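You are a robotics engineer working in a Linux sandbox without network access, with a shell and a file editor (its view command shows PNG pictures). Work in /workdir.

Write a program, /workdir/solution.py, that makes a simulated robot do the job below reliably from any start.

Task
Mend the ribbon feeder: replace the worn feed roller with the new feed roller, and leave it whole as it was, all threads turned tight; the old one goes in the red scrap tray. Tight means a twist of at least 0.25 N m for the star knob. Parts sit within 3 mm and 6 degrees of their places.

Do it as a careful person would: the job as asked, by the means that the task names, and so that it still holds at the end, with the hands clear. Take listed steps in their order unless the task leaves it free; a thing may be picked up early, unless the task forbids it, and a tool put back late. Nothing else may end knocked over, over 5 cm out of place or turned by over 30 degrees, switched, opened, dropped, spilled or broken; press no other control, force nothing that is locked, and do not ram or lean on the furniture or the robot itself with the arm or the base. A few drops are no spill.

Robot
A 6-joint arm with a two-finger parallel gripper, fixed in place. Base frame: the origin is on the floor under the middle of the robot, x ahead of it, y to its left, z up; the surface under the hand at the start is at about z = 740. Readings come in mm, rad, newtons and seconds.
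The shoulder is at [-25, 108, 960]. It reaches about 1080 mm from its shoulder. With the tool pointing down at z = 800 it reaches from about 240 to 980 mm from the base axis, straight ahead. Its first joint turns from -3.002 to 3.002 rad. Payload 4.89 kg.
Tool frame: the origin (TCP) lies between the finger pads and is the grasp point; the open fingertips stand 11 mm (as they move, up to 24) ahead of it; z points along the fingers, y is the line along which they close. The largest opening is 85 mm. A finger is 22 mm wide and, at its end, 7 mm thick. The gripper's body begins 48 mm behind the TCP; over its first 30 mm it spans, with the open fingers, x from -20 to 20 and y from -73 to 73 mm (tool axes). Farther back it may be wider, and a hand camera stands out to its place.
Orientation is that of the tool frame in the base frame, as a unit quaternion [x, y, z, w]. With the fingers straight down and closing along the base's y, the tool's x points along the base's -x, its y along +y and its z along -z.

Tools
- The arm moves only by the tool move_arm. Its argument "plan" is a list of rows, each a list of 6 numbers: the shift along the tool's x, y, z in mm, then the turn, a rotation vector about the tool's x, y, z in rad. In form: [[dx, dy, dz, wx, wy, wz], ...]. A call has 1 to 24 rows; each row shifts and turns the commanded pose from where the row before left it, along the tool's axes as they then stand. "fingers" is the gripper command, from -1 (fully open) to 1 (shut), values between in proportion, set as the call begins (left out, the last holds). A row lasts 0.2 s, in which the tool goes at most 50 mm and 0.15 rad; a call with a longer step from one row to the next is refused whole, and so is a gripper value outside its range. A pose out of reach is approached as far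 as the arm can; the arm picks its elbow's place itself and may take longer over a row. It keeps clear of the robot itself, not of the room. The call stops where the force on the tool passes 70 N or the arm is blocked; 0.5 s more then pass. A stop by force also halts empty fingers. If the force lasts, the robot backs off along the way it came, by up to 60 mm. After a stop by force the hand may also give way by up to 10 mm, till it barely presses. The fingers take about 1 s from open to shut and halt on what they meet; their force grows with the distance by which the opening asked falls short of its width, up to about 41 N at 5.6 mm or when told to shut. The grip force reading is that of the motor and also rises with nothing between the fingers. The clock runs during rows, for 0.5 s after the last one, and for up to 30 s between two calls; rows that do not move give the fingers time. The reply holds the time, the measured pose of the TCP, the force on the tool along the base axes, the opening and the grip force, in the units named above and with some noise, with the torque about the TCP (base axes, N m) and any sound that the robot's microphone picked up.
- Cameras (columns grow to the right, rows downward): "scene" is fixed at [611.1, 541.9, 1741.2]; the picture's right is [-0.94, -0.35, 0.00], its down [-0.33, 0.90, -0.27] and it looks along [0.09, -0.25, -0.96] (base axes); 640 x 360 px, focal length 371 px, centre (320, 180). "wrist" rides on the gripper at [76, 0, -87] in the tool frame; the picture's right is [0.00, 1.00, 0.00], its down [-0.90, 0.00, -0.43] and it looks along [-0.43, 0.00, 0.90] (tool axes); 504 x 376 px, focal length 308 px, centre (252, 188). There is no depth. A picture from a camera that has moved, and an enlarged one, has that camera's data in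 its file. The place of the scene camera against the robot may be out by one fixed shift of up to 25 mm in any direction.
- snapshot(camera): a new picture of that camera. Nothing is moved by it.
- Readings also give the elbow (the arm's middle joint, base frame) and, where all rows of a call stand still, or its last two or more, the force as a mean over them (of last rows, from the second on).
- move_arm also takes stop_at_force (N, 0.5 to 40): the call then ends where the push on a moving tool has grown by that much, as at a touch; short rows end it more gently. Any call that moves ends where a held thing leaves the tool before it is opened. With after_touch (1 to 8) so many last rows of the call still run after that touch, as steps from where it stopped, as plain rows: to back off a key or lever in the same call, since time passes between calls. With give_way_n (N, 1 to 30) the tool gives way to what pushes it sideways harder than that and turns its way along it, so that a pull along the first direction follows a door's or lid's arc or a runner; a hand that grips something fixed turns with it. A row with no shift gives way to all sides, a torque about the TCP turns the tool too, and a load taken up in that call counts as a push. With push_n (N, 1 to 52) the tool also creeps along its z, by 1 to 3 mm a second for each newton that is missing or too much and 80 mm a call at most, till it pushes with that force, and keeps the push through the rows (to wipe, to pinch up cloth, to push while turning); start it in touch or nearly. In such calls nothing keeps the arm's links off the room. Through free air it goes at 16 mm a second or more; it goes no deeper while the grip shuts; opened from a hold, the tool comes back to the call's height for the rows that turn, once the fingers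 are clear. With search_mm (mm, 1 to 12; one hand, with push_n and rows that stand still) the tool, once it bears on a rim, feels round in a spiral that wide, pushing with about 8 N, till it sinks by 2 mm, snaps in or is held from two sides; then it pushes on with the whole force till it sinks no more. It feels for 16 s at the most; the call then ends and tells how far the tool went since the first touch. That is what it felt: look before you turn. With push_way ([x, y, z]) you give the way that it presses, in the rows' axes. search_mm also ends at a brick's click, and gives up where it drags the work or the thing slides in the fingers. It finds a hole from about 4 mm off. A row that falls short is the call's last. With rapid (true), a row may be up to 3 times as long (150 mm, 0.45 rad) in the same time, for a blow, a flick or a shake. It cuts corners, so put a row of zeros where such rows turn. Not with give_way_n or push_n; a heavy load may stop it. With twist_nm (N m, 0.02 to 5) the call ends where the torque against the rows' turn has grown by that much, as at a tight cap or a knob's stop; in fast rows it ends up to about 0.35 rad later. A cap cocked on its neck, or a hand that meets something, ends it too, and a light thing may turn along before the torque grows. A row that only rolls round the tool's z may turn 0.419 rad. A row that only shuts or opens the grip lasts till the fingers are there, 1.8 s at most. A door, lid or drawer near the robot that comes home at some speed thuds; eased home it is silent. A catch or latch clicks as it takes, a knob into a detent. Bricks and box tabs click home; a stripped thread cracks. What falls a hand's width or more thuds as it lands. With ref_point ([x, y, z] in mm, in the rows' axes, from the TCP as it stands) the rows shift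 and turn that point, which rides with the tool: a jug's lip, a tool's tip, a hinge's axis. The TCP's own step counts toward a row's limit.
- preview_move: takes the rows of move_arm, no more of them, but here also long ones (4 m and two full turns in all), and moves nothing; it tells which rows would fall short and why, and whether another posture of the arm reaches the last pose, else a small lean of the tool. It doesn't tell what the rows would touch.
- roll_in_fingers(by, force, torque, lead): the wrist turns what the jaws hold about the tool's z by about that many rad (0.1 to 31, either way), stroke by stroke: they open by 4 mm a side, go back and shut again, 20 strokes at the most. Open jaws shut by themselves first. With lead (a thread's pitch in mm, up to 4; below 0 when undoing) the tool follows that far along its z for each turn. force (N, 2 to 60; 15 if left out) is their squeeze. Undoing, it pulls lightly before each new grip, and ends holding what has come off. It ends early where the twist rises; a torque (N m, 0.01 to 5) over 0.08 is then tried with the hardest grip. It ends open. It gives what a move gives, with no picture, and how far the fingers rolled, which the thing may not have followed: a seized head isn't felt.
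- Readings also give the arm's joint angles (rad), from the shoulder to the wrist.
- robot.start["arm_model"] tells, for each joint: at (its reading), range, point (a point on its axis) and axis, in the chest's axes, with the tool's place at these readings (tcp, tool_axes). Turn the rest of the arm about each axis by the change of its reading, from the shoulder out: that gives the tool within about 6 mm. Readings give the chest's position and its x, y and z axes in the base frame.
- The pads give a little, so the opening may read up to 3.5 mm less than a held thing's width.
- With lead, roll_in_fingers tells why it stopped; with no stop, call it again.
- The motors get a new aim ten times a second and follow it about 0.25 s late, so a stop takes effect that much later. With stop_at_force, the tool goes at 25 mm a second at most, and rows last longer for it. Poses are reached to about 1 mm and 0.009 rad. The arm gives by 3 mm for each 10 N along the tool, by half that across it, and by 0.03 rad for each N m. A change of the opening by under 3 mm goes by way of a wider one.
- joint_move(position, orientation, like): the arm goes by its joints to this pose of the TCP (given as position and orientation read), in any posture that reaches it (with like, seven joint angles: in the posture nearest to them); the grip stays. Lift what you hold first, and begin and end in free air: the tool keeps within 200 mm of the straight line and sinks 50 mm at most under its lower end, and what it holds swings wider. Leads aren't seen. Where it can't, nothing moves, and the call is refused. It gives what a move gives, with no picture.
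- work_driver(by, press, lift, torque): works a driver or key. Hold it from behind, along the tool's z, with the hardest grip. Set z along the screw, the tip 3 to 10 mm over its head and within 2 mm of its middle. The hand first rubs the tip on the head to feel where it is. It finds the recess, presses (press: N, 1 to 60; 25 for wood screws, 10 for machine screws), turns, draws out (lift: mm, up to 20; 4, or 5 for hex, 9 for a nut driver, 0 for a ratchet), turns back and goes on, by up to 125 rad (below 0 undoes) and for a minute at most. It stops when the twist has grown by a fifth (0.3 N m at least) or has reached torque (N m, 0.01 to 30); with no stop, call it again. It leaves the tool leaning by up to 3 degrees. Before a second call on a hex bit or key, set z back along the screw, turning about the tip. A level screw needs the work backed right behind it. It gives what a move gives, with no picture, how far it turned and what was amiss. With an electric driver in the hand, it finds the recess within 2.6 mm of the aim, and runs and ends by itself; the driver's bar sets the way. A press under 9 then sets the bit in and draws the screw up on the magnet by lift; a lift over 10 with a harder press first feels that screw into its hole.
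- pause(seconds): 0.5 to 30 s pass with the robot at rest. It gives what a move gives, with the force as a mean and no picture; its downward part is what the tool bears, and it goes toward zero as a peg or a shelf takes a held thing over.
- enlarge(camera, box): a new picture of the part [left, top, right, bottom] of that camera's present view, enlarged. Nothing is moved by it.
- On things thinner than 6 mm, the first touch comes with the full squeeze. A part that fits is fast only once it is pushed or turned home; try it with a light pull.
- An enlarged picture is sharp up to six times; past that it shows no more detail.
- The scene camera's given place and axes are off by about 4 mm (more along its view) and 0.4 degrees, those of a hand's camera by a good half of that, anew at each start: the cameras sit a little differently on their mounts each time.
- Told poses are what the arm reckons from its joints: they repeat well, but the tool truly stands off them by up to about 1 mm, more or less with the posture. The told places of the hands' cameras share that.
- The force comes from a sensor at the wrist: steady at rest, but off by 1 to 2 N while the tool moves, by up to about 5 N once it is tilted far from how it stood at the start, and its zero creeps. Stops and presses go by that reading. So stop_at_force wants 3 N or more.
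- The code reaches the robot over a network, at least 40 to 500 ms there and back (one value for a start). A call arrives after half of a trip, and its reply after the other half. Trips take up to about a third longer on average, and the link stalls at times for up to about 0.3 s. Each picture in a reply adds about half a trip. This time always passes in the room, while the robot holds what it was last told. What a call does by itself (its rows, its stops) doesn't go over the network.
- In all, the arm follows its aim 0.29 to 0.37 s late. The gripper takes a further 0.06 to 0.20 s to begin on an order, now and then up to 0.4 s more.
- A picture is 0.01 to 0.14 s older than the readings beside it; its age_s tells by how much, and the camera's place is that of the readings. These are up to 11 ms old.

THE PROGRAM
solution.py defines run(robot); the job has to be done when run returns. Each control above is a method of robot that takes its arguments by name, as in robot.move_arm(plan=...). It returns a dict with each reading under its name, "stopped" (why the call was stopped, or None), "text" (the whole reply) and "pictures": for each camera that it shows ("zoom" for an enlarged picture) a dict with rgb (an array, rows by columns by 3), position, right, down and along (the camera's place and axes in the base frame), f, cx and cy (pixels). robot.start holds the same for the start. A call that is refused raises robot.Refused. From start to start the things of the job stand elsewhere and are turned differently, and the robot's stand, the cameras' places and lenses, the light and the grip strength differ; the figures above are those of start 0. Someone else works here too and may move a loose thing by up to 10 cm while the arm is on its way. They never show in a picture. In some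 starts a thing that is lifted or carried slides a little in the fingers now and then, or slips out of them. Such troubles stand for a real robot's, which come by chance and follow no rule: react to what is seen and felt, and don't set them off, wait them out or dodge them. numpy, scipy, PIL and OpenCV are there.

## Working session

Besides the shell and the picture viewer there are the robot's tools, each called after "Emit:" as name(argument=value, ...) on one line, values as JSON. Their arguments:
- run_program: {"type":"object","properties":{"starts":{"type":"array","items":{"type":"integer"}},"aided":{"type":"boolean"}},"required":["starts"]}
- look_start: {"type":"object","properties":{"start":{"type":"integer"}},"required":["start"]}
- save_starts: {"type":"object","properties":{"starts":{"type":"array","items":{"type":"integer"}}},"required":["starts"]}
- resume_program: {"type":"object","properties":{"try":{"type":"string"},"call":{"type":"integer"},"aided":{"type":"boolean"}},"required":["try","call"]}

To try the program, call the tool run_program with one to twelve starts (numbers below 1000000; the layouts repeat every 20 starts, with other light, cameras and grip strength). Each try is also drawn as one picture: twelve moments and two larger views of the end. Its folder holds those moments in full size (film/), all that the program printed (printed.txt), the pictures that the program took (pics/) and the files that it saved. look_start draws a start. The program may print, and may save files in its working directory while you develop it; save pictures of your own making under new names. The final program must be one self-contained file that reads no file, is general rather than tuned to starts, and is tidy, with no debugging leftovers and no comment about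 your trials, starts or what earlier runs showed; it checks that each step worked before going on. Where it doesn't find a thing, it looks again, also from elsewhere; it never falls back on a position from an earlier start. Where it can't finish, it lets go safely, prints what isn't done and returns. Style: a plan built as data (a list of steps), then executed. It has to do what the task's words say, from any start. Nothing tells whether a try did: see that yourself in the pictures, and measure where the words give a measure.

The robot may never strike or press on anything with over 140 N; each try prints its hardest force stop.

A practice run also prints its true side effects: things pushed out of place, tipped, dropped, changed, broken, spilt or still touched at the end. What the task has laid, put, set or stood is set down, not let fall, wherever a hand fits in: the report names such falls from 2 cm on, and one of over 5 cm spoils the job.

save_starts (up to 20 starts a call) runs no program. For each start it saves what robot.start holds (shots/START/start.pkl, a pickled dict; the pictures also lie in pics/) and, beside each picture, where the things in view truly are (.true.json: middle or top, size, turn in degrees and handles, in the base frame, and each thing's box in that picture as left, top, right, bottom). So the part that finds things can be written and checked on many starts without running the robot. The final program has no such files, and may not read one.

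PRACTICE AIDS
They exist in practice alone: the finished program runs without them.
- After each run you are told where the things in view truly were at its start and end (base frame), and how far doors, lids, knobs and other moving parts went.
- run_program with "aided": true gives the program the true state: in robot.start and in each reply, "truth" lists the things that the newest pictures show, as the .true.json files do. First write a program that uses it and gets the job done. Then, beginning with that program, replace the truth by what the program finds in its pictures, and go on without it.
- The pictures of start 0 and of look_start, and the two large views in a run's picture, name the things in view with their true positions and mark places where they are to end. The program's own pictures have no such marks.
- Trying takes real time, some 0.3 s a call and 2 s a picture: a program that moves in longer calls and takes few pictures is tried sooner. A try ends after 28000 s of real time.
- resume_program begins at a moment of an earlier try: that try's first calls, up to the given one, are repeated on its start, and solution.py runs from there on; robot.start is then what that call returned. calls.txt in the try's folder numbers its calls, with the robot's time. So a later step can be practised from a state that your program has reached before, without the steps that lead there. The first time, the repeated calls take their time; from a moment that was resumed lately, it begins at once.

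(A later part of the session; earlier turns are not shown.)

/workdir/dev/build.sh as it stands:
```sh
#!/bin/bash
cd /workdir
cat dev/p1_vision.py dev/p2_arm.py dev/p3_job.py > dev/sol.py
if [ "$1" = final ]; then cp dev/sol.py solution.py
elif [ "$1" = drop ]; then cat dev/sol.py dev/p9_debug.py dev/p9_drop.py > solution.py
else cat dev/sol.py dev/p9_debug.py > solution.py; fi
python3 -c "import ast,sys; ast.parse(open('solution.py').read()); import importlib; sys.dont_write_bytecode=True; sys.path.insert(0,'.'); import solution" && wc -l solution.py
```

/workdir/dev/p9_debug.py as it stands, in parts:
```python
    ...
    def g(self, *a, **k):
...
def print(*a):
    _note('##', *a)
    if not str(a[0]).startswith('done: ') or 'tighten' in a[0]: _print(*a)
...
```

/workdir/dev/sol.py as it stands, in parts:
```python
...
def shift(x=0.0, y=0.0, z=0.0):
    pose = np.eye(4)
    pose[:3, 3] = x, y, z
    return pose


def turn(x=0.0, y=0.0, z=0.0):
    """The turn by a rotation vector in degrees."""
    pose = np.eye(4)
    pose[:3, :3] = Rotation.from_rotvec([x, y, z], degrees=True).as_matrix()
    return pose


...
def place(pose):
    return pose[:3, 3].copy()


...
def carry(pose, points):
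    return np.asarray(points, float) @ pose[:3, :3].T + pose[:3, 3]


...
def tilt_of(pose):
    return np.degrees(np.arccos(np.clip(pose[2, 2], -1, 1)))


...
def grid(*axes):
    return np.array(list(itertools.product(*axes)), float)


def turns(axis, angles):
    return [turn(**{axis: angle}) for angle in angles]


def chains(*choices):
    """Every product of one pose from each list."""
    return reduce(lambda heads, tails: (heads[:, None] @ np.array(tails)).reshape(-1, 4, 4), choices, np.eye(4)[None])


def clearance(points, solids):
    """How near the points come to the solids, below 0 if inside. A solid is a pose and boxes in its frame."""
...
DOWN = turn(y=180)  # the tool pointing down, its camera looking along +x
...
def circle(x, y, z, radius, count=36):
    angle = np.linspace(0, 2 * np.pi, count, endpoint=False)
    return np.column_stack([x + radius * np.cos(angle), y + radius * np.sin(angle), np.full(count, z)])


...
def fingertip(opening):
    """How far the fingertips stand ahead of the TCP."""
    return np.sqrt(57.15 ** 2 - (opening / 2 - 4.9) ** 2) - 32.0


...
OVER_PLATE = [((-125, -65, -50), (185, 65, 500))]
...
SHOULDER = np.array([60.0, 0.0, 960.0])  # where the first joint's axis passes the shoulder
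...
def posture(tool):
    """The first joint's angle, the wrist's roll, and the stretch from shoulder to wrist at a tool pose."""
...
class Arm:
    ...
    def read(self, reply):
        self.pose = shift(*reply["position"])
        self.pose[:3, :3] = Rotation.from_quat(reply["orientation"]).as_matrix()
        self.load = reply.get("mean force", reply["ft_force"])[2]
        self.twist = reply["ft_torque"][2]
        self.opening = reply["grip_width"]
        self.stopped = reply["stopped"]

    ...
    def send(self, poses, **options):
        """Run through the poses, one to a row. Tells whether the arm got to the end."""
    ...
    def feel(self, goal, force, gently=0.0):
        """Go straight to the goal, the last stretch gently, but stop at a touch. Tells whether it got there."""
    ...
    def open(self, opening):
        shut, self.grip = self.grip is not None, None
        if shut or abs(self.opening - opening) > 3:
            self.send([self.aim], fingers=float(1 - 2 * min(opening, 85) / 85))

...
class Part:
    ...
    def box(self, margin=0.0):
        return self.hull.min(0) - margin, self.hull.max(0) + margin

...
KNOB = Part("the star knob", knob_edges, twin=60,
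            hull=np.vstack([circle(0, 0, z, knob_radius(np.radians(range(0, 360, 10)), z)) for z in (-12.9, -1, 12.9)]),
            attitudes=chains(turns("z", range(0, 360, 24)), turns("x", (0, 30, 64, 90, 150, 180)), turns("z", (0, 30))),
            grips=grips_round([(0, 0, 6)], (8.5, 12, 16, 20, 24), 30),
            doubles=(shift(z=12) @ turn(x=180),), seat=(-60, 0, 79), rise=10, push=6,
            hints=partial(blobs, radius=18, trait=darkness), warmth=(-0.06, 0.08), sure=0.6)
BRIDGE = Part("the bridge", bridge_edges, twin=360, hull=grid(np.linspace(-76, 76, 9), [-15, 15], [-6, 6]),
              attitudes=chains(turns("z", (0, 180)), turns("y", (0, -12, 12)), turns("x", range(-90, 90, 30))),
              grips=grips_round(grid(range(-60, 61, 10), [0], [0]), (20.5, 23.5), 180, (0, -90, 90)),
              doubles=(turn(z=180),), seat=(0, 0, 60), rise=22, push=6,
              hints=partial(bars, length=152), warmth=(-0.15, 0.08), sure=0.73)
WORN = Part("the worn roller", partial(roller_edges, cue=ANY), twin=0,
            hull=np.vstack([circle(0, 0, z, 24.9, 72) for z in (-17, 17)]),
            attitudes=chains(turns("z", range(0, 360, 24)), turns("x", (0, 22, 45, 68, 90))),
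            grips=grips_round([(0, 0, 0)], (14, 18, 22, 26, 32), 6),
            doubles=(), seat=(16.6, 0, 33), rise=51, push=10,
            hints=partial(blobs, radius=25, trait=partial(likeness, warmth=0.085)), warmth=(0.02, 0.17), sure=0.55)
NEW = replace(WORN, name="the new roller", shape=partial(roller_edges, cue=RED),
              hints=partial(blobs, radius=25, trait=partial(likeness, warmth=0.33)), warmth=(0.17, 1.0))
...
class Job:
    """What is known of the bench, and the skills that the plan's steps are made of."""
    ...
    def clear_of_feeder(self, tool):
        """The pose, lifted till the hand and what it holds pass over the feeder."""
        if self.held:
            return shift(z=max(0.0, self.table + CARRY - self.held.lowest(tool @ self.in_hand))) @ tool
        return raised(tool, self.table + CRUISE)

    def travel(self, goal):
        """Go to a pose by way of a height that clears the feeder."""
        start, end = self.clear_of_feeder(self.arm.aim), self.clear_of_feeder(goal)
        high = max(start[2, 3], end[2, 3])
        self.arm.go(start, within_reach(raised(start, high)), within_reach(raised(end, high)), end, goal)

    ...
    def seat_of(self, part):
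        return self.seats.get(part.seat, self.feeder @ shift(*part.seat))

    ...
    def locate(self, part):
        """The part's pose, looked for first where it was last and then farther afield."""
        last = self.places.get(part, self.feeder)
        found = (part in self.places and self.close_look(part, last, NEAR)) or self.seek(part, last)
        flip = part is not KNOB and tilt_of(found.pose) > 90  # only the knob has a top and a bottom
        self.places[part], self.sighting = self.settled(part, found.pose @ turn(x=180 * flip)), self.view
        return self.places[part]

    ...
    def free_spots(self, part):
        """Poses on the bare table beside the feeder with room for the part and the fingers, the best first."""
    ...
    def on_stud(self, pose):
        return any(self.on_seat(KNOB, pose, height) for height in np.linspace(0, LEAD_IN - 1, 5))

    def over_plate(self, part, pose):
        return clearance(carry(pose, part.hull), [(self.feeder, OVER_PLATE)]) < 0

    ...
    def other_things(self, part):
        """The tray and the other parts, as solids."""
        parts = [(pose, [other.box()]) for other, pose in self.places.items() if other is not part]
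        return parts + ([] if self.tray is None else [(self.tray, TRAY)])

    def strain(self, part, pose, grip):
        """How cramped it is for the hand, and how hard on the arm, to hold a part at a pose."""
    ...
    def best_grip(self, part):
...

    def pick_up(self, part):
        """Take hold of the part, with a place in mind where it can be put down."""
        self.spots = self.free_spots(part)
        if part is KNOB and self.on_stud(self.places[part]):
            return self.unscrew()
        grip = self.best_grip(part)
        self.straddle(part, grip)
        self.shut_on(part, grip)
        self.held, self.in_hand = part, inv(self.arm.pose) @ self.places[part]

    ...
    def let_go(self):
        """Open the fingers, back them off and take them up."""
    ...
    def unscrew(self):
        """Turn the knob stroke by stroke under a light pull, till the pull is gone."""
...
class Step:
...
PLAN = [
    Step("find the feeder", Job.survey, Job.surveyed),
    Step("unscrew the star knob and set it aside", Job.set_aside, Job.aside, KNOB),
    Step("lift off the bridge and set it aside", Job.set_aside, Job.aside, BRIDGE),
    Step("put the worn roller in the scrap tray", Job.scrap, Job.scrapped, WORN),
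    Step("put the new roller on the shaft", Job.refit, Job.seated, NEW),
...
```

View /workdir/runs/038_start60642/film.png

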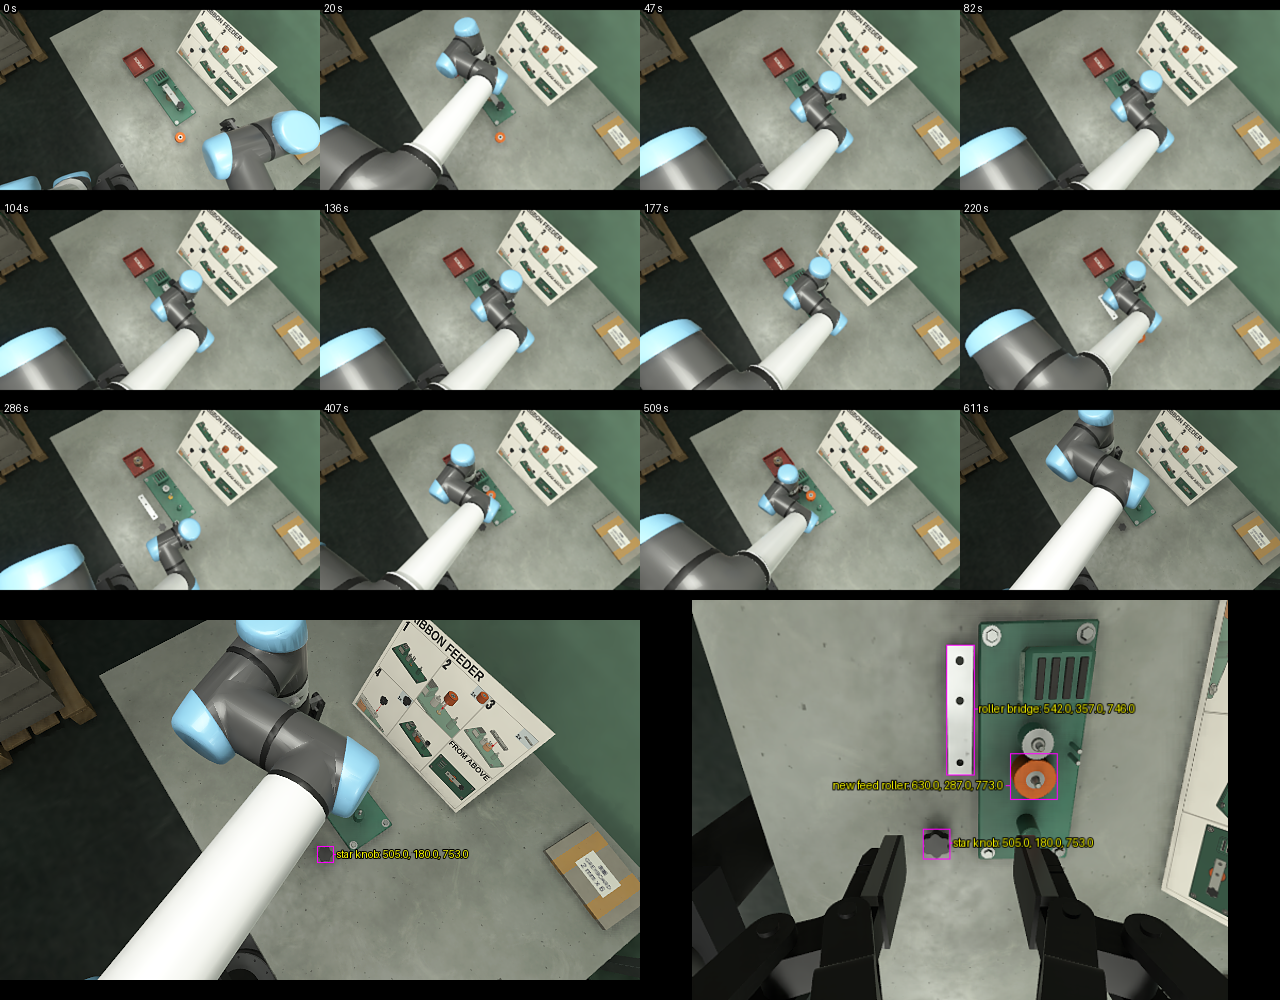

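```bash
cd /workdir && python3 - <<'E'
def sub(path,a,b):
    s=open(path).read(); assert s.count(a)==1,(a,s.count(a)); open(path,'w').write(s.replace(a,b))
p='dev/p3_job.py'
sub(p,'''    def pick_up(self, part):
        """Take hold of the part, with a place in mind where it can be put down."""
        self.spots = self.free_spots(part)
        if part is KNOB and self.on_stud(self.places[part]):
            return self.unscrew()
        grip = self.best_grip(part)
''','''    def hemmed_in(self, part, grip):
        """Whether the bridge lies flat on the table with no room beside it for a finger."""
        pose = self.places[part]
        flat = part is BRIDGE and tilt_of(pose) < 4 and not self.over_plate(part, pose)
        return flat and self.strain(part, pose, grip) > 25

    def draw_clear(self, part):
        """Press lightly on the part with the fingertips and slide it away from what lies beside it."""
        pose, solids = self.places[part], [(self.feeder, OVER_PLATE)] + self.other_things(part)
        way = max(circle(0, 0, 0, 25, 12), key=lambda way: clearance(carry(pose, part.hull) + way, solids))
        tools = chains([pose @ shift(z=part.box()[1][2] + fingertip(40))], turns("z", (-90, 90)), [DOWN])
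        tool = min(tools, key=lambda tool: abs(posture(tool)[1]))
        self.arm.open(40)
        self.travel(self.clear_of_feeder(tool))
        self.arm.feel(shift(z=-5) @ tool, 6, gently=10)
        if abs(self.arm.pose[2, 3] - tool[2, 3]) < 3:
            self.arm.send([shift(z=-2) @ self.arm.aim])
            self.arm.feel(shift(*way) @ self.arm.aim, 20)
            self.places[part] = shift(*way) @ pose
        self.let_go()
        self.locate(part)

    def pick_up(self, part):
        """Take hold of the part, with a place in mind where it can be put down."""
        self.spots = self.free_spots(part)
        if part is KNOB and self.on_stud(self.places[part]):
            return self.unscrew()
        grip = self.best_grip(part)
        if self.hemmed_in(part, grip):
            self.draw_clear(part)
            grip = self.best_grip(part)
''')
E
dev/build.sh; awk 'length>120' dev/sol.py; cat >> solution.py <<'E'
PLAN[1:5] = [Step("look", Job.withdraw, Job.aside, KNOB), Step("look", Job.withdraw, Job.aside, BRIDGE)]
del PLAN[4:]
E
```

```text
1368 solution.py
```

Emit:
resume_program(try="038_start60642", call=285, aided=true)

```text
start 60642: the program ran to its end; ended at 801 s after 80 calls; force stops 0; side effects: none; picture: runs/039_start60642/film.png
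truly, at the start (base frame, mm): new feed roller middle [548.0, 89.0, 757.0], turned -91.0 degrees; roller bridge middle [630.0, 270.0, 800.0], turned -90.0 degrees; star knob middle [630.0, 210.0, 819.0], turned -90.0 degrees; worn feed roller middle [630.0, 287.0, 773.0], turned -90.0 degrees; red scrap tray top [600.0, 555.0, 744.0], turned -90.0 degrees
truly, at the end (base frame, mm): new feed roller middle [630.0, 287.0, 773.0], turned -9.0 degrees; roller bridge middle [629.0, 271.0, 800.0], turned -90.0 degrees; star knob middle [505.0, 180.0, 753.0], turned 150.0 degrees; worn feed roller middle [599.0, 556.0, 761.0], turned -90.0 degrees; red scrap tray top [600.0, 555.0, 744.0], turned -90.0 degrees; leaflet middle [931.0, 296.0, 873.0], turned -85.0 degrees; scrap tray middle [600.0, 555.0, 755.0], turned -90.0 degrees
```

```bash
cd /workdir && n=$(grep -n "best_grip the bridge" runs/039_start60642/trace.txt | head -1 | cut -d: -f1); sed -n "$((n-6)),$((n+42))p" runs/039_start60642/trace.txt | cut -c1-170; grep "^## " runs/039_start60642/trace.txt; tail -n 3 solution.py
```

```text
53 PIC 24 wrist
  fit bridge_edges 1.00 [543.3 357.  746.1] y88.7 t0.6 moved [-0.1 -0.1  0.4]
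  located [543.3 357.  745.7] y88.7 t0.0
> free_spots the bridge
54 t 750.4 11  [506.3, 300.6, 1059.9] y19.5 t0.2 j0 F [0.54, -0.1, -0.43] T -0.03 w 84.9  
55 PIC 25 wrist
> best_grip the bridge
  grip spin -0 skew 0 d 20.5 w 30.0 strain 163.2 tooltilt 0
56 t 752.5 1 {'fingers': 0.06} [506.4, 300.7, 1059.9] y19.5 t0.2 j0 F [1.09, 0.26, -0.18] T -0.03 w 40.5  
57 t 755.8 12  [543.4, 356.9, 875.4] y-1.1 t0.1 j25 F [1.23, 0.5, -0.49] T -0.01 w 40.5  
58 t 761.7 12 {'stop_at_force': 6} [543.4, 356.8, 774.5] y-1.1 t0.1 j25 F [0.9, 0.2, 0.3] T -0.02 w 40.5 stopped in row 12: the force on the tool changed by as much as wa
59 t 762.7 1  [543.4, 356.8, 774.5] y-1.1 t0.0 j25 F [-0.5, -0.3, 4.5] T 0.01 w 40.5  
60 t 764.5 2 {'stop_at_force': 20} [519.3, 356.6, 774.4] y-1.1 t0.1 j26 F [3.4, -0.1, 4.3] T -0.05 w 40.5  
> let_go
61 t 766.7 6  [517.8, 356.9, 874.7] y-1.1 t0.1 j26 F [0.65, -0.11, 0.01] T -0.04 w 40.5  
> locate the bridge
62 PIC 26 wrist
  fit bridge_edges 1.00 [518.4 356.8 745.9] y88.6 t0.3 moved [ 0.2 -0.2  0.2]
  located [518.4 356.8 745.7] y88.6 t0.0
> best_grip the bridge
  grip spin -0 skew 0 d 20.5 w 30.0 strain 0.7 tooltilt 0
> straddle the bridge
63 t 768.9 1 {'fingers': -0.04} [517.8, 356.9, 874.6] y-1.1 t0.1 j26 F [0.79, 0.02, -0.43] T -0.05 w 44.4  
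64 t 772.5 14  [518.7, 356.2, 874.8] y88.5 t0.1 j-64 F [0.71, 0.43, -0.39] T -0.02 w 44.4  
65 t 777.0 5 {'stop_at_force': 6} [518.6, 356.8, 781.6] y88.4 t0.1 j-64 F [0.4, 0.5, 0.6] T -0.01 w 44.4  
66 PIC 27 wrist
  fit bridge_edges 0.96 [519.2 356.5 745.8] y88.6 t0.5 moved [ 0.7 -0.4  0.1]
67 t 778.9 1 {'stop_at_force': 6} [519.0, 356.9, 766.2] y88.4 t0.1 j-64 F [0.7, 0.7, 0.1] T -0.02 w 44.4  
68 PIC 28 wrist
  fit bridge_edges 0.93 [519.1 356.5 745.9] y88.6 t0.5 moved [-0.1  0.   0.2]
69 t 780.8 1 {'fingers': 1.0} [519.0, 356.8, 766.5] y88.4 t0.1 j-64 F [0.61, 0.32, 0.56] T -0.03 w 29.9  
> easiest
  easiest [630.9 270.3 799.7] y89.9 t0.0 strain 1.3 tooltilt 0
> thread_on
> lift
70 t 785.2 5 {'stop_at_force': 12} [519.2, 356.4, 856.1] y88.4 t0.1 j-64 F [1.0, 0.5, -2.1] T -0.03 w 29.9  
71 t 787.2 6  [630.9, 270.1, 856.3] y89.5 t0.3 j-76 F [1.13, 0.22, -1.75] T -0.04 w 29.9  
> check_grip
72 PIC 29 wrist
  fit bridge_edges 0.98 [632.  269.9 836. ] y89.3 t0.5 moved [1.1 0.  0.5]
< check_grip True
  in_hand [ 0.2 -1.2 20.3] [ 0.2 -0.4  0.2] skew 0.5 at [632.  269.9 836. ] y89.3 t0.5
> lower
73 t 788.7 2  [630.1, 271.0, 856.6] y90.0 t0.4 j-77 F [1.0, 0.6, -2.0] T -0.02 w 29.9  
74 t 793.8 21 {'stop_at_force': 6} [629.7, 270.6, 820.4] y90.1 t0.1 j-77 F [0.9, 0.5, -0.2] T -0.05 w 29.9 stopped in row 21: the force on the tool changed by as much as 
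< lower 0.3886931979681094
> check_grip
75 PIC 30 wrist
  fit bridge_edges 0.92 [630.9 270.2 800. ] y89.9 t0.5 moved [-0.  -0.1 -0.1]
## done: find the feeder
## done: look
## done: look
## done: put the bridge back on its pins
        _pickle.dump(_LOG, open('log.pkl', 'wb'))
PLAN[1:5] = [Step("look", Job.withdraw, Job.aside, KNOB), Step("look", Job.withdraw, Job.aside, BRIDGE)]
del PLAN[4:]
```

```bash
cd /workdir && dev/build.sh && cat > dev/z3.py <<'E'
from w1 import *
rng=np.random.default_rng(1)
j=Job(R); j.table=740.
def best(part):
    pose=j.places[part]
    gs_=[g for g in part.grips if tilt_of(g@DOWN)<1]
    st=[j.strain(part,pose,g) for g in gs_]; k=int(np.argmin(st)); return st[k],gs_[k]
for part in (KNOB,BRIDGE,NEW):
    n=bad=hem=0; ex=[]
    while n<(150 if part is not NEW else 60):
        fx,fy=rng.choice([580,630,680,730,780]),rng.choice([220,270,320,370])
        j.feeder=shift(fx,fy,740)@turn(z=90); j.tray=shift(fx-30,fy+285,740)
        side=np.copysign(1,carry(inv(j.feeder),SHOULDER)[1])
        spot=lambda p,z: j.feeder@shift(p.seat[0]*2+30,side*125,z)
        j.places={KNOB:spot(KNOB,13)@turn(z=rng.uniform(0,60)),WORN:j.tray@shift(z=21)}
        j.places[BRIDGE]=j.seat_of(BRIDGE) if part is KNOB else spot(BRIDGE,6)
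        j.places[NEW]=j.seat_of(NEW) if part is not NEW else j.feeder@shift(rng.uniform(-260,60),rng.uniform(-150,200),17)
        a=rng.uniform(0,2*np.pi); d=rng.uniform(30,100)
        j.places[part]=shift(d*np.cos(a),d*np.sin(a))@j.places[part]@turn(z=rng.uniform(-15,15)*rng.integers(2))
        pose=j.places[part]
        dense=np.vstack([part.hull,grid(np.linspace(-76,76,39),[-15,0,15],[0])]) if part is BRIDGE else part.hull
        gap=clearance(carry(pose,dense),[(j.feeder,OVER_PLATE)]+j.other_things(part))
        if not 2<gap<25: continue
        n+=1; s,g=best(part)
        if j.hemmed_in(part,g):
            hem+=1
            solids=[(j.feeder,OVER_PLATE)]+j.other_things(part)
            way=max(circle(0,0,0,25,12),key=lambda w:clearance(carry(pose,part.hull)+w,solids))
            j.places[part]=shift(*way)@pose; s,g=best(part)
        if s>25: bad+=1; ex.append((place(inv(j.feeder)@pose).round(0).tolist(),round(gap,1),round(s)))
    print(part.name,'cramped cases',n,'slid',hem,'no grip',bad,ex[:6])
E
timeout 560 python3 dev/z3.py; n=$(grep -n "DROP" runs/025_start18/trace.txt | tail -1 | cut -d: -f1); sed -n "$n,$((n+4))p" runs/025_start18/trace.txt | cut -c1-110
```

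```text
1368 solution.py
the star knob cramped cases 150 slid 0 no grip 0 []
the bridge cramped cases 150 slid 38 no grip 1 [([-2.0, 91.0, 6.0], np.float64(4.2), 163)]
the new roller cramped cases 60 slid 0 no grip 0 []
## DROP the new roller at [631. 285. 861.] [([663.0, 279.0, 776.0], 90)]
## put the new roller on the shaft: staged drop
> let_go
197 t 473.0 1 {'fingers': 0.62} [631.5, 284.5, 867.2] y-6.6 t16.9 j21 F [0.5, 0.52, -0.21] T 0.0 w 16.1  
198 t 474.8 4  [629.4, 284.5, 875.0] y-6.6 t16.9 j21 F [0.4, 0.8, -0.9] T -0.03 w 16.1  
```

Emit:
resume_program(try="025_start18", call=198, aided=true)

```text
start 18: the program ran to its end; ended at 1366 s after 367 calls; force stops 0; side effects: none; picture: runs/040_start18/film.png
truly, at the start (base frame, mm): new feed roller middle [618.0, 91.0, 757.0], turned -44.0 degrees; roller bridge middle [630.0, 270.0, 800.0], turned -90.0 degrees; star knob middle [630.0, 210.0, 819.0], turned -90.0 degrees; worn feed roller middle [630.0, 287.0, 773.0], turned -90.0 degrees; red scrap tray top [600.0, 555.0, 744.0], turned -90.0 degrees
truly, at the end (base frame, mm): new feed roller middle [630.0, 287.0, 773.0], turned -55.0 degrees; roller bridge middle [630.0, 270.0, 800.0], turned -90.0 degrees; star knob middle [630.0, 210.0, 819.0], turned -76.0 degrees; worn feed roller middle [602.0, 555.0, 761.0], turned 94.0 degrees; red scrap tray top [600.0, 555.0, 744.0], turned -90.0 degrees; leaflet middle [903.0, 311.0, 873.0], turned -75.0 degrees
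put the new roller on the shaft: the new roller sits askew in the fingers
put the bridge back on its pins: the part slipped out of the fingers
screw the star knob back on: the star knob sits askew in the fingers
screw the star knob back on: the star knob sits askew in the fingers
screw the star knob back on: the part slipped out of the fingers
screw the star knob back on: the star knob sits askew in the fingers
screw the star knob back on: the star knob is no longer where it was
done: tighten the star knob
```

Emit:
run_program(starts=[60642], aided=true)

```text
start 60642: the program ran to its end; ended at 567 s after 279 calls; force stops 0; side effects: none; picture: runs/041_start60642/film.png
truly, at the start (base frame, mm): new feed roller middle [548.0, 89.0, 757.0], turned -91.0 degrees; roller bridge middle [630.0, 270.0, 800.0], turned -90.0 degrees; star knob middle [630.0, 210.0, 819.0], turned -90.0 degrees; worn feed roller middle [630.0, 287.0, 773.0], turned -90.0 degrees; red scrap tray top [600.0, 555.0, 744.0], turned -90.0 degrees
truly, at the end (base frame, mm): new feed roller middle [630.0, 287.0, 773.0], turned -7.0 degrees; roller bridge middle [630.0, 270.0, 800.0], turned -90.0 degrees; star knob middle [630.0, 210.0, 819.0], turned -144.0 degrees; worn feed roller middle [600.0, 556.0, 761.0], turned -90.0 degrees; red scrap tray top [600.0, 555.0, 744.0], turned -90.0 degrees; leaflet middle [931.0, 296.0, 873.0], turned -85.0 degrees
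lift off the bridge and set it aside: the part slipped out of the fingers
done: tighten the star knob
```

```bash
cd /workdir && grep -n -A12 "best_grip the bridge" runs/040_start18/trace.txt | cut -c1-140 | head -32; python3 - <<'E'
import re,numpy as np
for r in ('040_start18','041_start60642'):
    F=[np.linalg.norm(eval(m)) for m in re.findall(r' F (\[.*?\])',open(f'/workdir/runs/{r}/trace.txt').read())]
    print(r,'largest force read',round(max(F),1))
E
```

```text
330:> best_grip the bridge
331-  grip spin -0 skew 0 d 20.5 w 30.0 strain 163.2 tooltilt 0
332-132 t 782.2 1 {'fingers': 0.06} [506.3, 301.1, 1060.4] y19.6 t0.3 j-0 F [0.32, 0.28, -0.21] T 0.0 w 40.3  
333-133 t 785.5 12  [544.7, 300.9, 875.4] y-2.6 t0.0 j21 F [0.74, 0.28, -0.01] T 0.0 w 40.3  
334-134 t 791.7 12 {'stop_at_force': 6} [545.0, 301.3, 774.6] y-2.6 t0.0 j21 F [0.4, -0.2, 1.1] T 0.02 w 40.3 stopped in row 12: the force o
335-135 t 792.8 1  [545.0, 301.4, 774.5] y-2.6 t0.2 j21 F [-1.1, -0.7, 5.5] T 0.0 w 40.3  
336-136 t 794.8 2 {'stop_at_force': 20} [521.1, 301.2, 774.6] y-2.9 t0.3 j22 F [2.1, -0.6, 5.1] T -0.01 w 40.3  
337-> let_go
338-137 t 796.9 6  [519.9, 301.9, 875.7] y-2.7 t0.0 j22 F [-0.42, 0.25, 0.15] T -0.01 w 40.3  
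339-> locate the bridge
340-138 PIC 43 wrist
341-  fit bridge_edges 1.00 [520.9 301.  746.2] y87.6 t0.4 moved [ 0.7 -0.3 -0.2]
342-  located [520.9 301.  746.4] y87.6 t0.0
343:> best_grip the bridge
344-  grip spin -0 skew 0 d 20.5 w 30.0 strain 0.8 tooltilt 0
345-> straddle the bridge
346-139 t 799.5 1 {'fingers': -0.04} [519.9, 301.8, 875.6] y-2.2 t0.0 j21 F [-0.02, 0.32, 0.25] T 0.0 w 44.4  
347-140 t 803.2 14  [520.8, 300.7, 875.5] y87.6 t0.0 j-69 F [0.33, 0.47, -0.05] T -0.01 w 44.4  
348-141 t 807.9 5 {'stop_at_force': 6} [521.4, 300.9, 782.6] y87.6 t0.0 j-69 F [-0.2, 0.6, 0.7] T 0.03 w 44.4  
349-142 PIC 44 wrist
350-  fit bridge_edges 0.93 [520.9 301.4 746.1] y87.5 t0.4 moved [ 0.   0.4 -0.3]
351-143 t 810.0 1 {'stop_at_force': 6} [521.2, 300.7, 767.2] y87.6 t0.0 j-69 F [-0.1, 0.3, 0.7] T 0.03 w 44.4  
352-144 PIC 45 wrist
353-  fit bridge_edges 1.00 [520.9 301.2 746.1] y87.5 t0.3 moved [ 0.  -0.2 -0.3]
354-145 t 812.1 1 {'fingers': 1.0} [521.1, 300.7, 767.3] y87.5 t0.0 j-69 F [-0.09, 0.35, 0.75] T 0.04 w 30.0  
355-> easiest
--
401:> best_grip the bridge
402-  grip spin -0 skew 0 d 20.5 w 30.0 strain 0.8 tooltilt 0
403-> straddle the bridge
404-160 t 845.8 1 {'fingers': -0.04} [505.5, 300.6, 1060.1] y19.5 t0.2 j0 F [0.58, 0.32, 0.21] T 0.01 w 44.4  
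405-161 t 850.3 18  [522.7, 301.6, 875.0] y87.7 t0.3 j-69 F [0.28, 0.45, 0.19] T 0.04 w 44.4  
040_start18 largest force read 8.9
041_start60642 largest force read 12.5
```

```bash
cd /workdir && dev/build.sh final && awk 'length>120' solution.py && md5sum solution.py && grep -n -i "truth\|pickle\|start[0-9 ]*[0-9]\|trial\|earlier\|debug" solution.py
```

```text
1301 solution.py
f4444f8c052296d70b791764cbc3a076  solution.py
```

Emit:
run_program(starts=[7000,7101,7202,7303,7404,7505,7606,7707,7808,7909,8010,8111])

```text
start 7000: the program ran to its end; ended at 591 s after 300 calls; force stops 0; side effects: none; picture: runs/042_start7000/film.png
truly, at the start (base frame, mm): new feed roller middle [700.0, 85.0, 757.0], turned 159.0 degrees; roller bridge middle [780.0, 270.0, 800.0], turned -90.0 degrees; star knob middle [780.0, 210.0, 819.0], turned -90.0 degrees; worn feed roller middle [780.0, 287.0, 773.0], turned -90.0 degrees; red scrap tray top [750.0, 555.0, 744.0], turned -90.0 degrees
truly, at the end (base frame, mm): new feed roller middle [780.0, 287.0, 773.0], turned -102.0 degrees; roller bridge middle [780.0, 270.0, 800.0], turned -90.0 degrees; star knob middle [780.0, 210.0, 819.0], turned -140.0 degrees; worn feed roller middle [752.0, 556.0, 761.0], turned -90.0 degrees; red scrap tray top [750.0, 555.0, 744.0], turned -90.0 degrees; leaflet middle [1109.0, 187.0, 873.0], turned -98.0 degrees
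done: find the feeder
done: unscrew the star knob and set it aside
done: lift off the bridge and set it aside
done: put the worn roller in the scrap tray
put the new roller on the shaft: the part slipped out of the fingers
put the new roller on the shaft: the part slipped out of the fingers
done: put the new roller on the shaft
done: put the bridge back on its pins
done: screw the star knob back on
done: tighten the star knob

start 7101: the program ran to its end; ended at 536 s after 272 calls; force stops 0; side effects: none; picture: runs/042_start7101/film.png
truly, at the start (base frame, mm): new feed roller middle [718.0, 149.0, 757.0], turned -37.0 degrees; roller bridge middle [680.0, 320.0, 800.0], turned -90.0 degrees; star knob middle [680.0, 260.0, 819.0], turned -90.0 degrees; worn feed roller middle [680.0, 337.0, 773.0], turned -90.0 degrees; red scrap tray top [650.0, 605.0, 744.0], turned -90.0 degrees
truly, at the end (base frame, mm): new feed roller middle [680.0, 337.0, 773.0], turned 60.0 degrees; roller bridge middle [680.0, 320.0, 800.0], turned -90.0 degrees; star knob middle [680.0, 260.0, 819.0], turned -139.0 degrees; worn feed roller middle [649.0, 607.0, 761.0], turned -90.0 degrees; red scrap tray top [650.0, 605.0, 744.0], turned -90.0 degrees
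done: find the feeder
done: unscrew the star knob and set it aside
done: lift off the bridge and set it aside
done: put the worn roller in the scrap tray
put the new roller on the shaft: the new roller is no longer where it was
done: put the new roller on the shaft
done: put the bridge back on its pins
done: screw the star knob back on
done: tighten the star knob

start 7202: the program ran to its end; ended at 550 s after 260 calls; force stops 0; side effects: none; picture: runs/042_start7202/film.png
truly, at the start (base frame, mm): new feed roller middle [548.0, 89.0, 757.0], turned -91.0 degrees; roller bridge middle [630.0, 270.0, 800.0], turned -90.0 degrees; star knob middle [630.0, 210.0, 819.0], turned -90.0 degrees; worn feed roller middle [630.0, 287.0, 773.0], turned -90.0 degrees; red scrap tray top [600.0, 555.0, 744.0], turned -90.0 degrees; scrap tray middle [600.0, 555.0, 755.0], turned -90.0 degrees
truly, at the end (base frame, mm): new feed roller middle [630.0, 287.0, 773.0], turned 5.0 degrees; roller bridge middle [630.0, 270.0, 800.0], turned -90.0 degrees; star knob middle [630.0, 210.0, 819.0], turned -145.0 degrees; worn feed roller middle [601.0, 556.0, 761.0], turned -90.0 degrees; red scrap tray top [600.0, 555.0, 744.0], turned -90.0 degrees; leaflet middle [931.0, 295.0, 873.0], turned -85.0 degrees
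done: find the feeder
done: unscrew the star knob and set it aside
done: lift off the bridge and set it aside
done: put the worn roller in the scrap tray
done: put the new roller on the shaft
done: put the bridge back on its pins
done: screw the star knob back on
done: tighten the star knob

start 7303: the program ran to its end; ended at 561 s after 256 calls; force stops 0; side effects: none; picture: runs/042_start7303/film.png
truly, at the start (base frame, mm): new feed roller middle [747.0, 177.0, 757.0], turned -179.0 degrees; roller bridge middle [730.0, 370.0, 800.0], turned -90.0 degrees; star knob middle [730.0, 310.0, 819.0], turned -90.0 degrees; worn feed roller middle [730.0, 387.0, 773.0], turned -90.0 degrees; red scrap tray top [700.0, 655.0, 744.0], turned -90.0 degrees
truly, at the end (base frame, mm): new feed roller middle [730.0, 387.0, 773.0], turned -101.0 degrees; roller bridge middle [730.0, 371.0, 800.0], turned -90.0 degrees; star knob middle [730.0, 310.0, 819.0], turned -136.0 degrees; worn feed roller middle [700.0, 636.0, 761.0], turned -90.0 degrees; red scrap tray top [700.0, 655.0, 744.0], turned -90.0 degrees
done: find the feeder
done: unscrew the star knob and set it aside
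done: lift off the bridge and set it aside
done: put the worn roller in the scrap tray
done: put the new roller on the shaft
done: put the bridge back on its pins
done: screw the star knob back on
done: tighten the star knob

start 7404: the program ran to its end; ended at 567 s after 271 calls; force stops 0; side effects: none; picture: runs/042_start7404/film.png
truly, at the start (base frame, mm): new feed roller middle [660.0, 62.0, 757.0], turned 25.0 degrees; roller bridge middle [630.0, 270.0, 800.0], turned -90.0 degrees; star knob middle [630.0, 210.0, 819.0], turned -90.0 degrees; worn feed roller middle [630.0, 287.0, 773.0], turned -90.0 degrees; red scrap tray top [600.0, 555.0, 744.0], turned -90.0 degrees
truly, at the end (base frame, mm): new feed roller middle [630.0, 287.0, 773.0], turned 108.0 degrees; roller bridge middle [630.0, 271.0, 800.0], turned -90.0 degrees; star knob middle [630.0, 210.0, 819.0], turned -143.0 degrees; worn feed roller middle [600.0, 556.0, 761.0], turned -90.0 degrees; red scrap tray top [600.0, 555.0, 744.0], turned -90.0 degrees; leaflet middle [990.0, 342.0, 873.0], turned -77.0 degrees
done: find the feeder
done: unscrew the star knob and set it aside
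done: lift off the bridge and set it aside
done: put the worn roller in the scrap tray
done: put the new roller on the shaft
put the bridge back on its pins: the bridge is no longer where it was
done: put the bridge back on its pins
done: screw the star knob back on
done: tighten the star knob

start 7505: the program ran to its end; ended at 537 s after 274 calls; force stops 0; side effects: none; picture: runs/042_start7505/film.png
truly, at the start (base frame, mm): new feed roller middle [750.0, 77.0, 757.0], turned -85.0 degrees; roller bridge middle [680.0, 370.0, 800.0], turned -90.0 degrees; star knob middle [680.0, 310.0, 819.0], turned -90.0 degrees; worn feed roller middle [680.0, 387.0, 773.0], turned -90.0 degrees; red scrap tray top [650.0, 655.0, 744.0], turned -90.0 degrees
truly, at the end (base frame, mm): new feed roller middle [680.0, 387.0, 773.0], turned 0.0 degrees; roller bridge middle [680.0, 370.0, 800.0], turned -90.0 degrees; star knob middle [680.0, 310.0, 819.0], turned -137.0 degrees; worn feed roller middle [651.0, 655.0, 761.0], turned -95.0 degrees; red scrap tray top [650.0, 655.0, 744.0], turned -90.0 degrees; leaflet middle [923.0, 533.0, 873.0], turned -91.0 degrees
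done: find the feeder
done: unscrew the star knob and set it aside
lift off the bridge and set it aside: the part slipped out of the fingers
done: lift off the bridge and set it aside
done: put the worn roller in the scrap tray
done: put the new roller on the shaft
done: put the bridge back on its pins
done: screw the star knob back on
done: tighten the star knob

start 7606: the program ran to its end; ended at 537 s after 258 calls; force stops 0; side effects: none; picture: runs/042_start7606/film.png
truly, at the start (base frame, mm): new feed roller middle [649.0, 95.0, 757.0], turned -108.0 degrees; roller bridge middle [730.0, 270.0, 800.0], turned -90.0 degrees; star knob middle [730.0, 210.0, 819.0], turned -90.0 degrees; worn feed roller middle [730.0, 287.0, 773.0], turned -90.0 degrees; red scrap tray top [700.0, 555.0, 744.0], turned -90.0 degrees; scrap tray middle [700.0, 555.0, 755.0], turned -90.0 degrees
truly, at the end (base frame, mm): new feed roller middle [730.0, 286.0, 773.0], turned -24.0 degrees; roller bridge middle [730.0, 271.0, 800.0], turned -90.0 degrees; star knob middle [730.0, 210.0, 819.0], turned -147.0 degrees; worn feed roller middle [700.0, 555.0, 761.0], turned -90.0 degrees; red scrap tray top [700.0, 555.0, 744.0], turned -90.0 degrees
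done: find the feeder
done: unscrew the star knob and set it aside
done: lift off the bridge and set it aside
done: put the worn roller in the scrap tray
done: put the new roller on the shaft
done: put the bridge back on its pins
done: screw the star knob back on
done: tighten the star knob

start 7707: the program ran to its end; ended at 588 s after 254 calls; force stops 0; side effects: none; picture: runs/042_start7707/film.png
truly, at the start (base frame, mm): new feed roller middle [587.0, 29.0, 757.0], turned 20.0 degrees; roller bridge middle [630.0, 270.0, 800.0], turned -90.0 degrees; star knob middle [630.0, 210.0, 819.0], turned -90.0 degrees; worn feed roller middle [630.0, 287.0, 773.0], turned -90.0 degrees; red scrap tray top [600.0, 555.0, 744.0], turned -90.0 degrees
truly, at the end (base frame, mm): new feed roller middle [630.0, 287.0, 773.0], turned 99.0 degrees; roller bridge middle [631.0, 270.0, 800.0], turned -90.0 degrees; star knob middle [630.0, 210.0, 819.0], turned -141.0 degrees; worn feed roller middle [599.0, 556.0, 761.0], turned -90.0 degrees; red scrap tray top [600.0, 555.0, 744.0], turned -90.0 degrees; leaflet middle [938.0, 279.0, 873.0], turned -88.0 degrees
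done: find the feeder
done: unscrew the star knob and set it aside
done: lift off the bridge and set it aside
done: put the worn roller in the scrap tray
done: put the new roller on the shaft
done: put the bridge back on its pins
done: screw the star knob back on
done: tighten the star knob

start 7808: the program ran to its end; ended at 744 s after 331 calls; force stops 0; side effects: none; picture: runs/042_start7808/film.png
truly, at the start (base frame, mm): new feed roller middle [477.0, 221.0, 757.0], turned -132.0 degrees; roller bridge middle [680.0, 320.0, 800.0], turned -90.0 degrees; star knob middle [680.0, 260.0, 819.0], turned -90.0 degrees; worn feed roller middle [680.0, 337.0, 773.0], turned -90.0 degrees; red scrap tray top [650.0, 605.0, 744.0], turned -90.0 degrees
truly, at the end (base frame, mm): new feed roller middle [680.0, 337.0, 773.0], turned -49.0 degrees; roller bridge middle [681.0, 320.0, 800.0], turned -90.0 degrees; star knob middle [680.0, 260.0, 819.0], turned 100.0 degrees; worn feed roller middle [649.0, 606.0, 761.0], turned -90.0 degrees; red scrap tray top [650.0, 605.0, 744.0], turned -90.0 degrees; leaflet middle [1008.0, 355.0, 873.0], turned -78.0 degrees
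done: find the feeder
unscrew the star knob and set it aside: the part slipped out of the fingers
done: unscrew the star knob and set it aside
done: lift off the bridge and set it aside
done: put the worn roller in the scrap tray
done: put the new roller on the shaft
done: put the bridge back on its pins
screw the star knob back on: the star knob sits askew in the fingers
screw the star knob back on: the part slipped out of the fingers
screw the star knob back on: the star knob sits askew in the fingers
screw the star knob back on: the star knob sits askew in the fingers
done: screw the star knob back on
done: tighten the star knob

start 7909: the program ran to its end; ended at 563 s after 255 calls; force stops 0; side effects: none; picture: runs/042_start7909/film.png
truly, at the start (base frame, mm): new feed roller middle [821.0, 440.0, 757.0], turned 21.0 degrees; roller bridge middle [680.0, 370.0, 800.0], turned -90.0 degrees; star knob middle [680.0, 310.0, 819.0], turned -90.0 degrees; worn feed roller middle [680.0, 387.0, 773.0], turned -90.0 degrees; red scrap tray top [650.0, 655.0, 744.0], turned -90.0 degrees
truly, at the end (base frame, mm): new feed roller middle [681.0, 387.0, 773.0], turned 99.0 degrees; roller bridge middle [680.0, 370.0, 800.0], turned -90.0 degrees; star knob middle [680.0, 310.0, 819.0], turned -136.0 degrees; worn feed roller middle [650.0, 656.0, 761.0], turned -90.0 degrees; red scrap tray top [650.0, 655.0, 744.0], turned -90.0 degrees; leaflet middle [989.0, 369.0, 873.0], turned -83.0 degrees
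done: find the feeder
done: unscrew the star knob and set it aside
done: lift off the bridge and set it aside
done: put the worn roller in the scrap tray
done: put the new roller on the shaft
done: put the bridge back on its pins
done: screw the star knob back on
done: tighten the star knob

start 8010: the program ran to its end; ended at 486 s after 254 calls; force stops 0; side effects: none; picture: runs/042_start8010/film.png
truly, at the start (base frame, mm): new feed roller middle [540.0, 117.0, 757.0], turned 0.0 degrees; roller bridge middle [580.0, 270.0, 800.0], turned -90.0 degrees; star knob middle [580.0, 210.0, 819.0], turned -90.0 degrees; worn feed roller middle [580.0, 287.0, 773.0], turned -90.0 degrees; red scrap tray top [550.0, 555.0, 744.0], turned -90.0 degrees
truly, at the end (base frame, mm): new feed roller middle [580.0, 286.0, 773.0], turned -37.0 degrees; roller bridge middle [580.0, 271.0, 800.0], turned -90.0 degrees; star knob middle [580.0, 210.0, 819.0], turned -138.0 degrees; worn feed roller middle [550.0, 556.0, 761.0], turned -90.0 degrees; red scrap tray top [550.0, 555.0, 744.0], turned -90.0 degrees; leaflet middle [888.0, 408.0, 873.0], turned -81.0 degrees
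done: find the feeder
done: unscrew the star knob and set it aside
done: lift off the bridge and set it aside
done: put the worn roller in the scrap tray
done: put the new roller on the shaft
done: put the bridge back on its pins
done: screw the star knob back on
done: tighten the star knob

start 8111: the program ran to its end; ended at 688 s after 307 calls; force stops 0; side effects: none; picture: runs/042_start8111/film.png
truly, at the start (base frame, mm): new feed roller middle [709.0, -41.0, 757.0], turned -153.0 degrees; roller bridge middle [780.0, 270.0, 800.0], turned -90.0 degrees; star knob middle [780.0, 210.0, 819.0], turned -90.0 degrees; worn feed roller middle [780.0, 287.0, 773.0], turned -90.0 degrees; red scrap tray top [750.0, 555.0, 744.0], turned -90.0 degrees
truly, at the end (base frame, mm): new feed roller middle [780.0, 287.0, 773.0], turned -50.0 degrees; roller bridge middle [780.0, 270.0, 800.0], turned -90.0 degrees; star knob middle [780.0, 210.0, 819.0], turned -144.0 degrees; worn feed roller middle [750.0, 555.0, 761.0], turned -90.0 degrees; red scrap tray top [750.0, 555.0, 744.0], turned -90.0 degrees; leaflet middle [1116.0, 272.0, 873.0], turned -73.0 degrees
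done: find the feeder
done: unscrew the star knob and set it aside
done: lift off the bridge and set it aside
done: put the worn roller in the scrap tray
done: put the new roller on the shaft
put the bridge back on its pins: the part slipped out of the fingers
done: put the bridge back on its pins
screw the star knob back on: the part slipped out of the fingers
done: screw the star knob back on
done: tighten the star knob
```

```bash
cd /workdir && md5sum solution.py dev/sol.py
```

```text
f4444f8c052296d70b791764cbc3a076  solution.py
f4444f8c052296d70b791764cbc3a076  dev/sol.py
```

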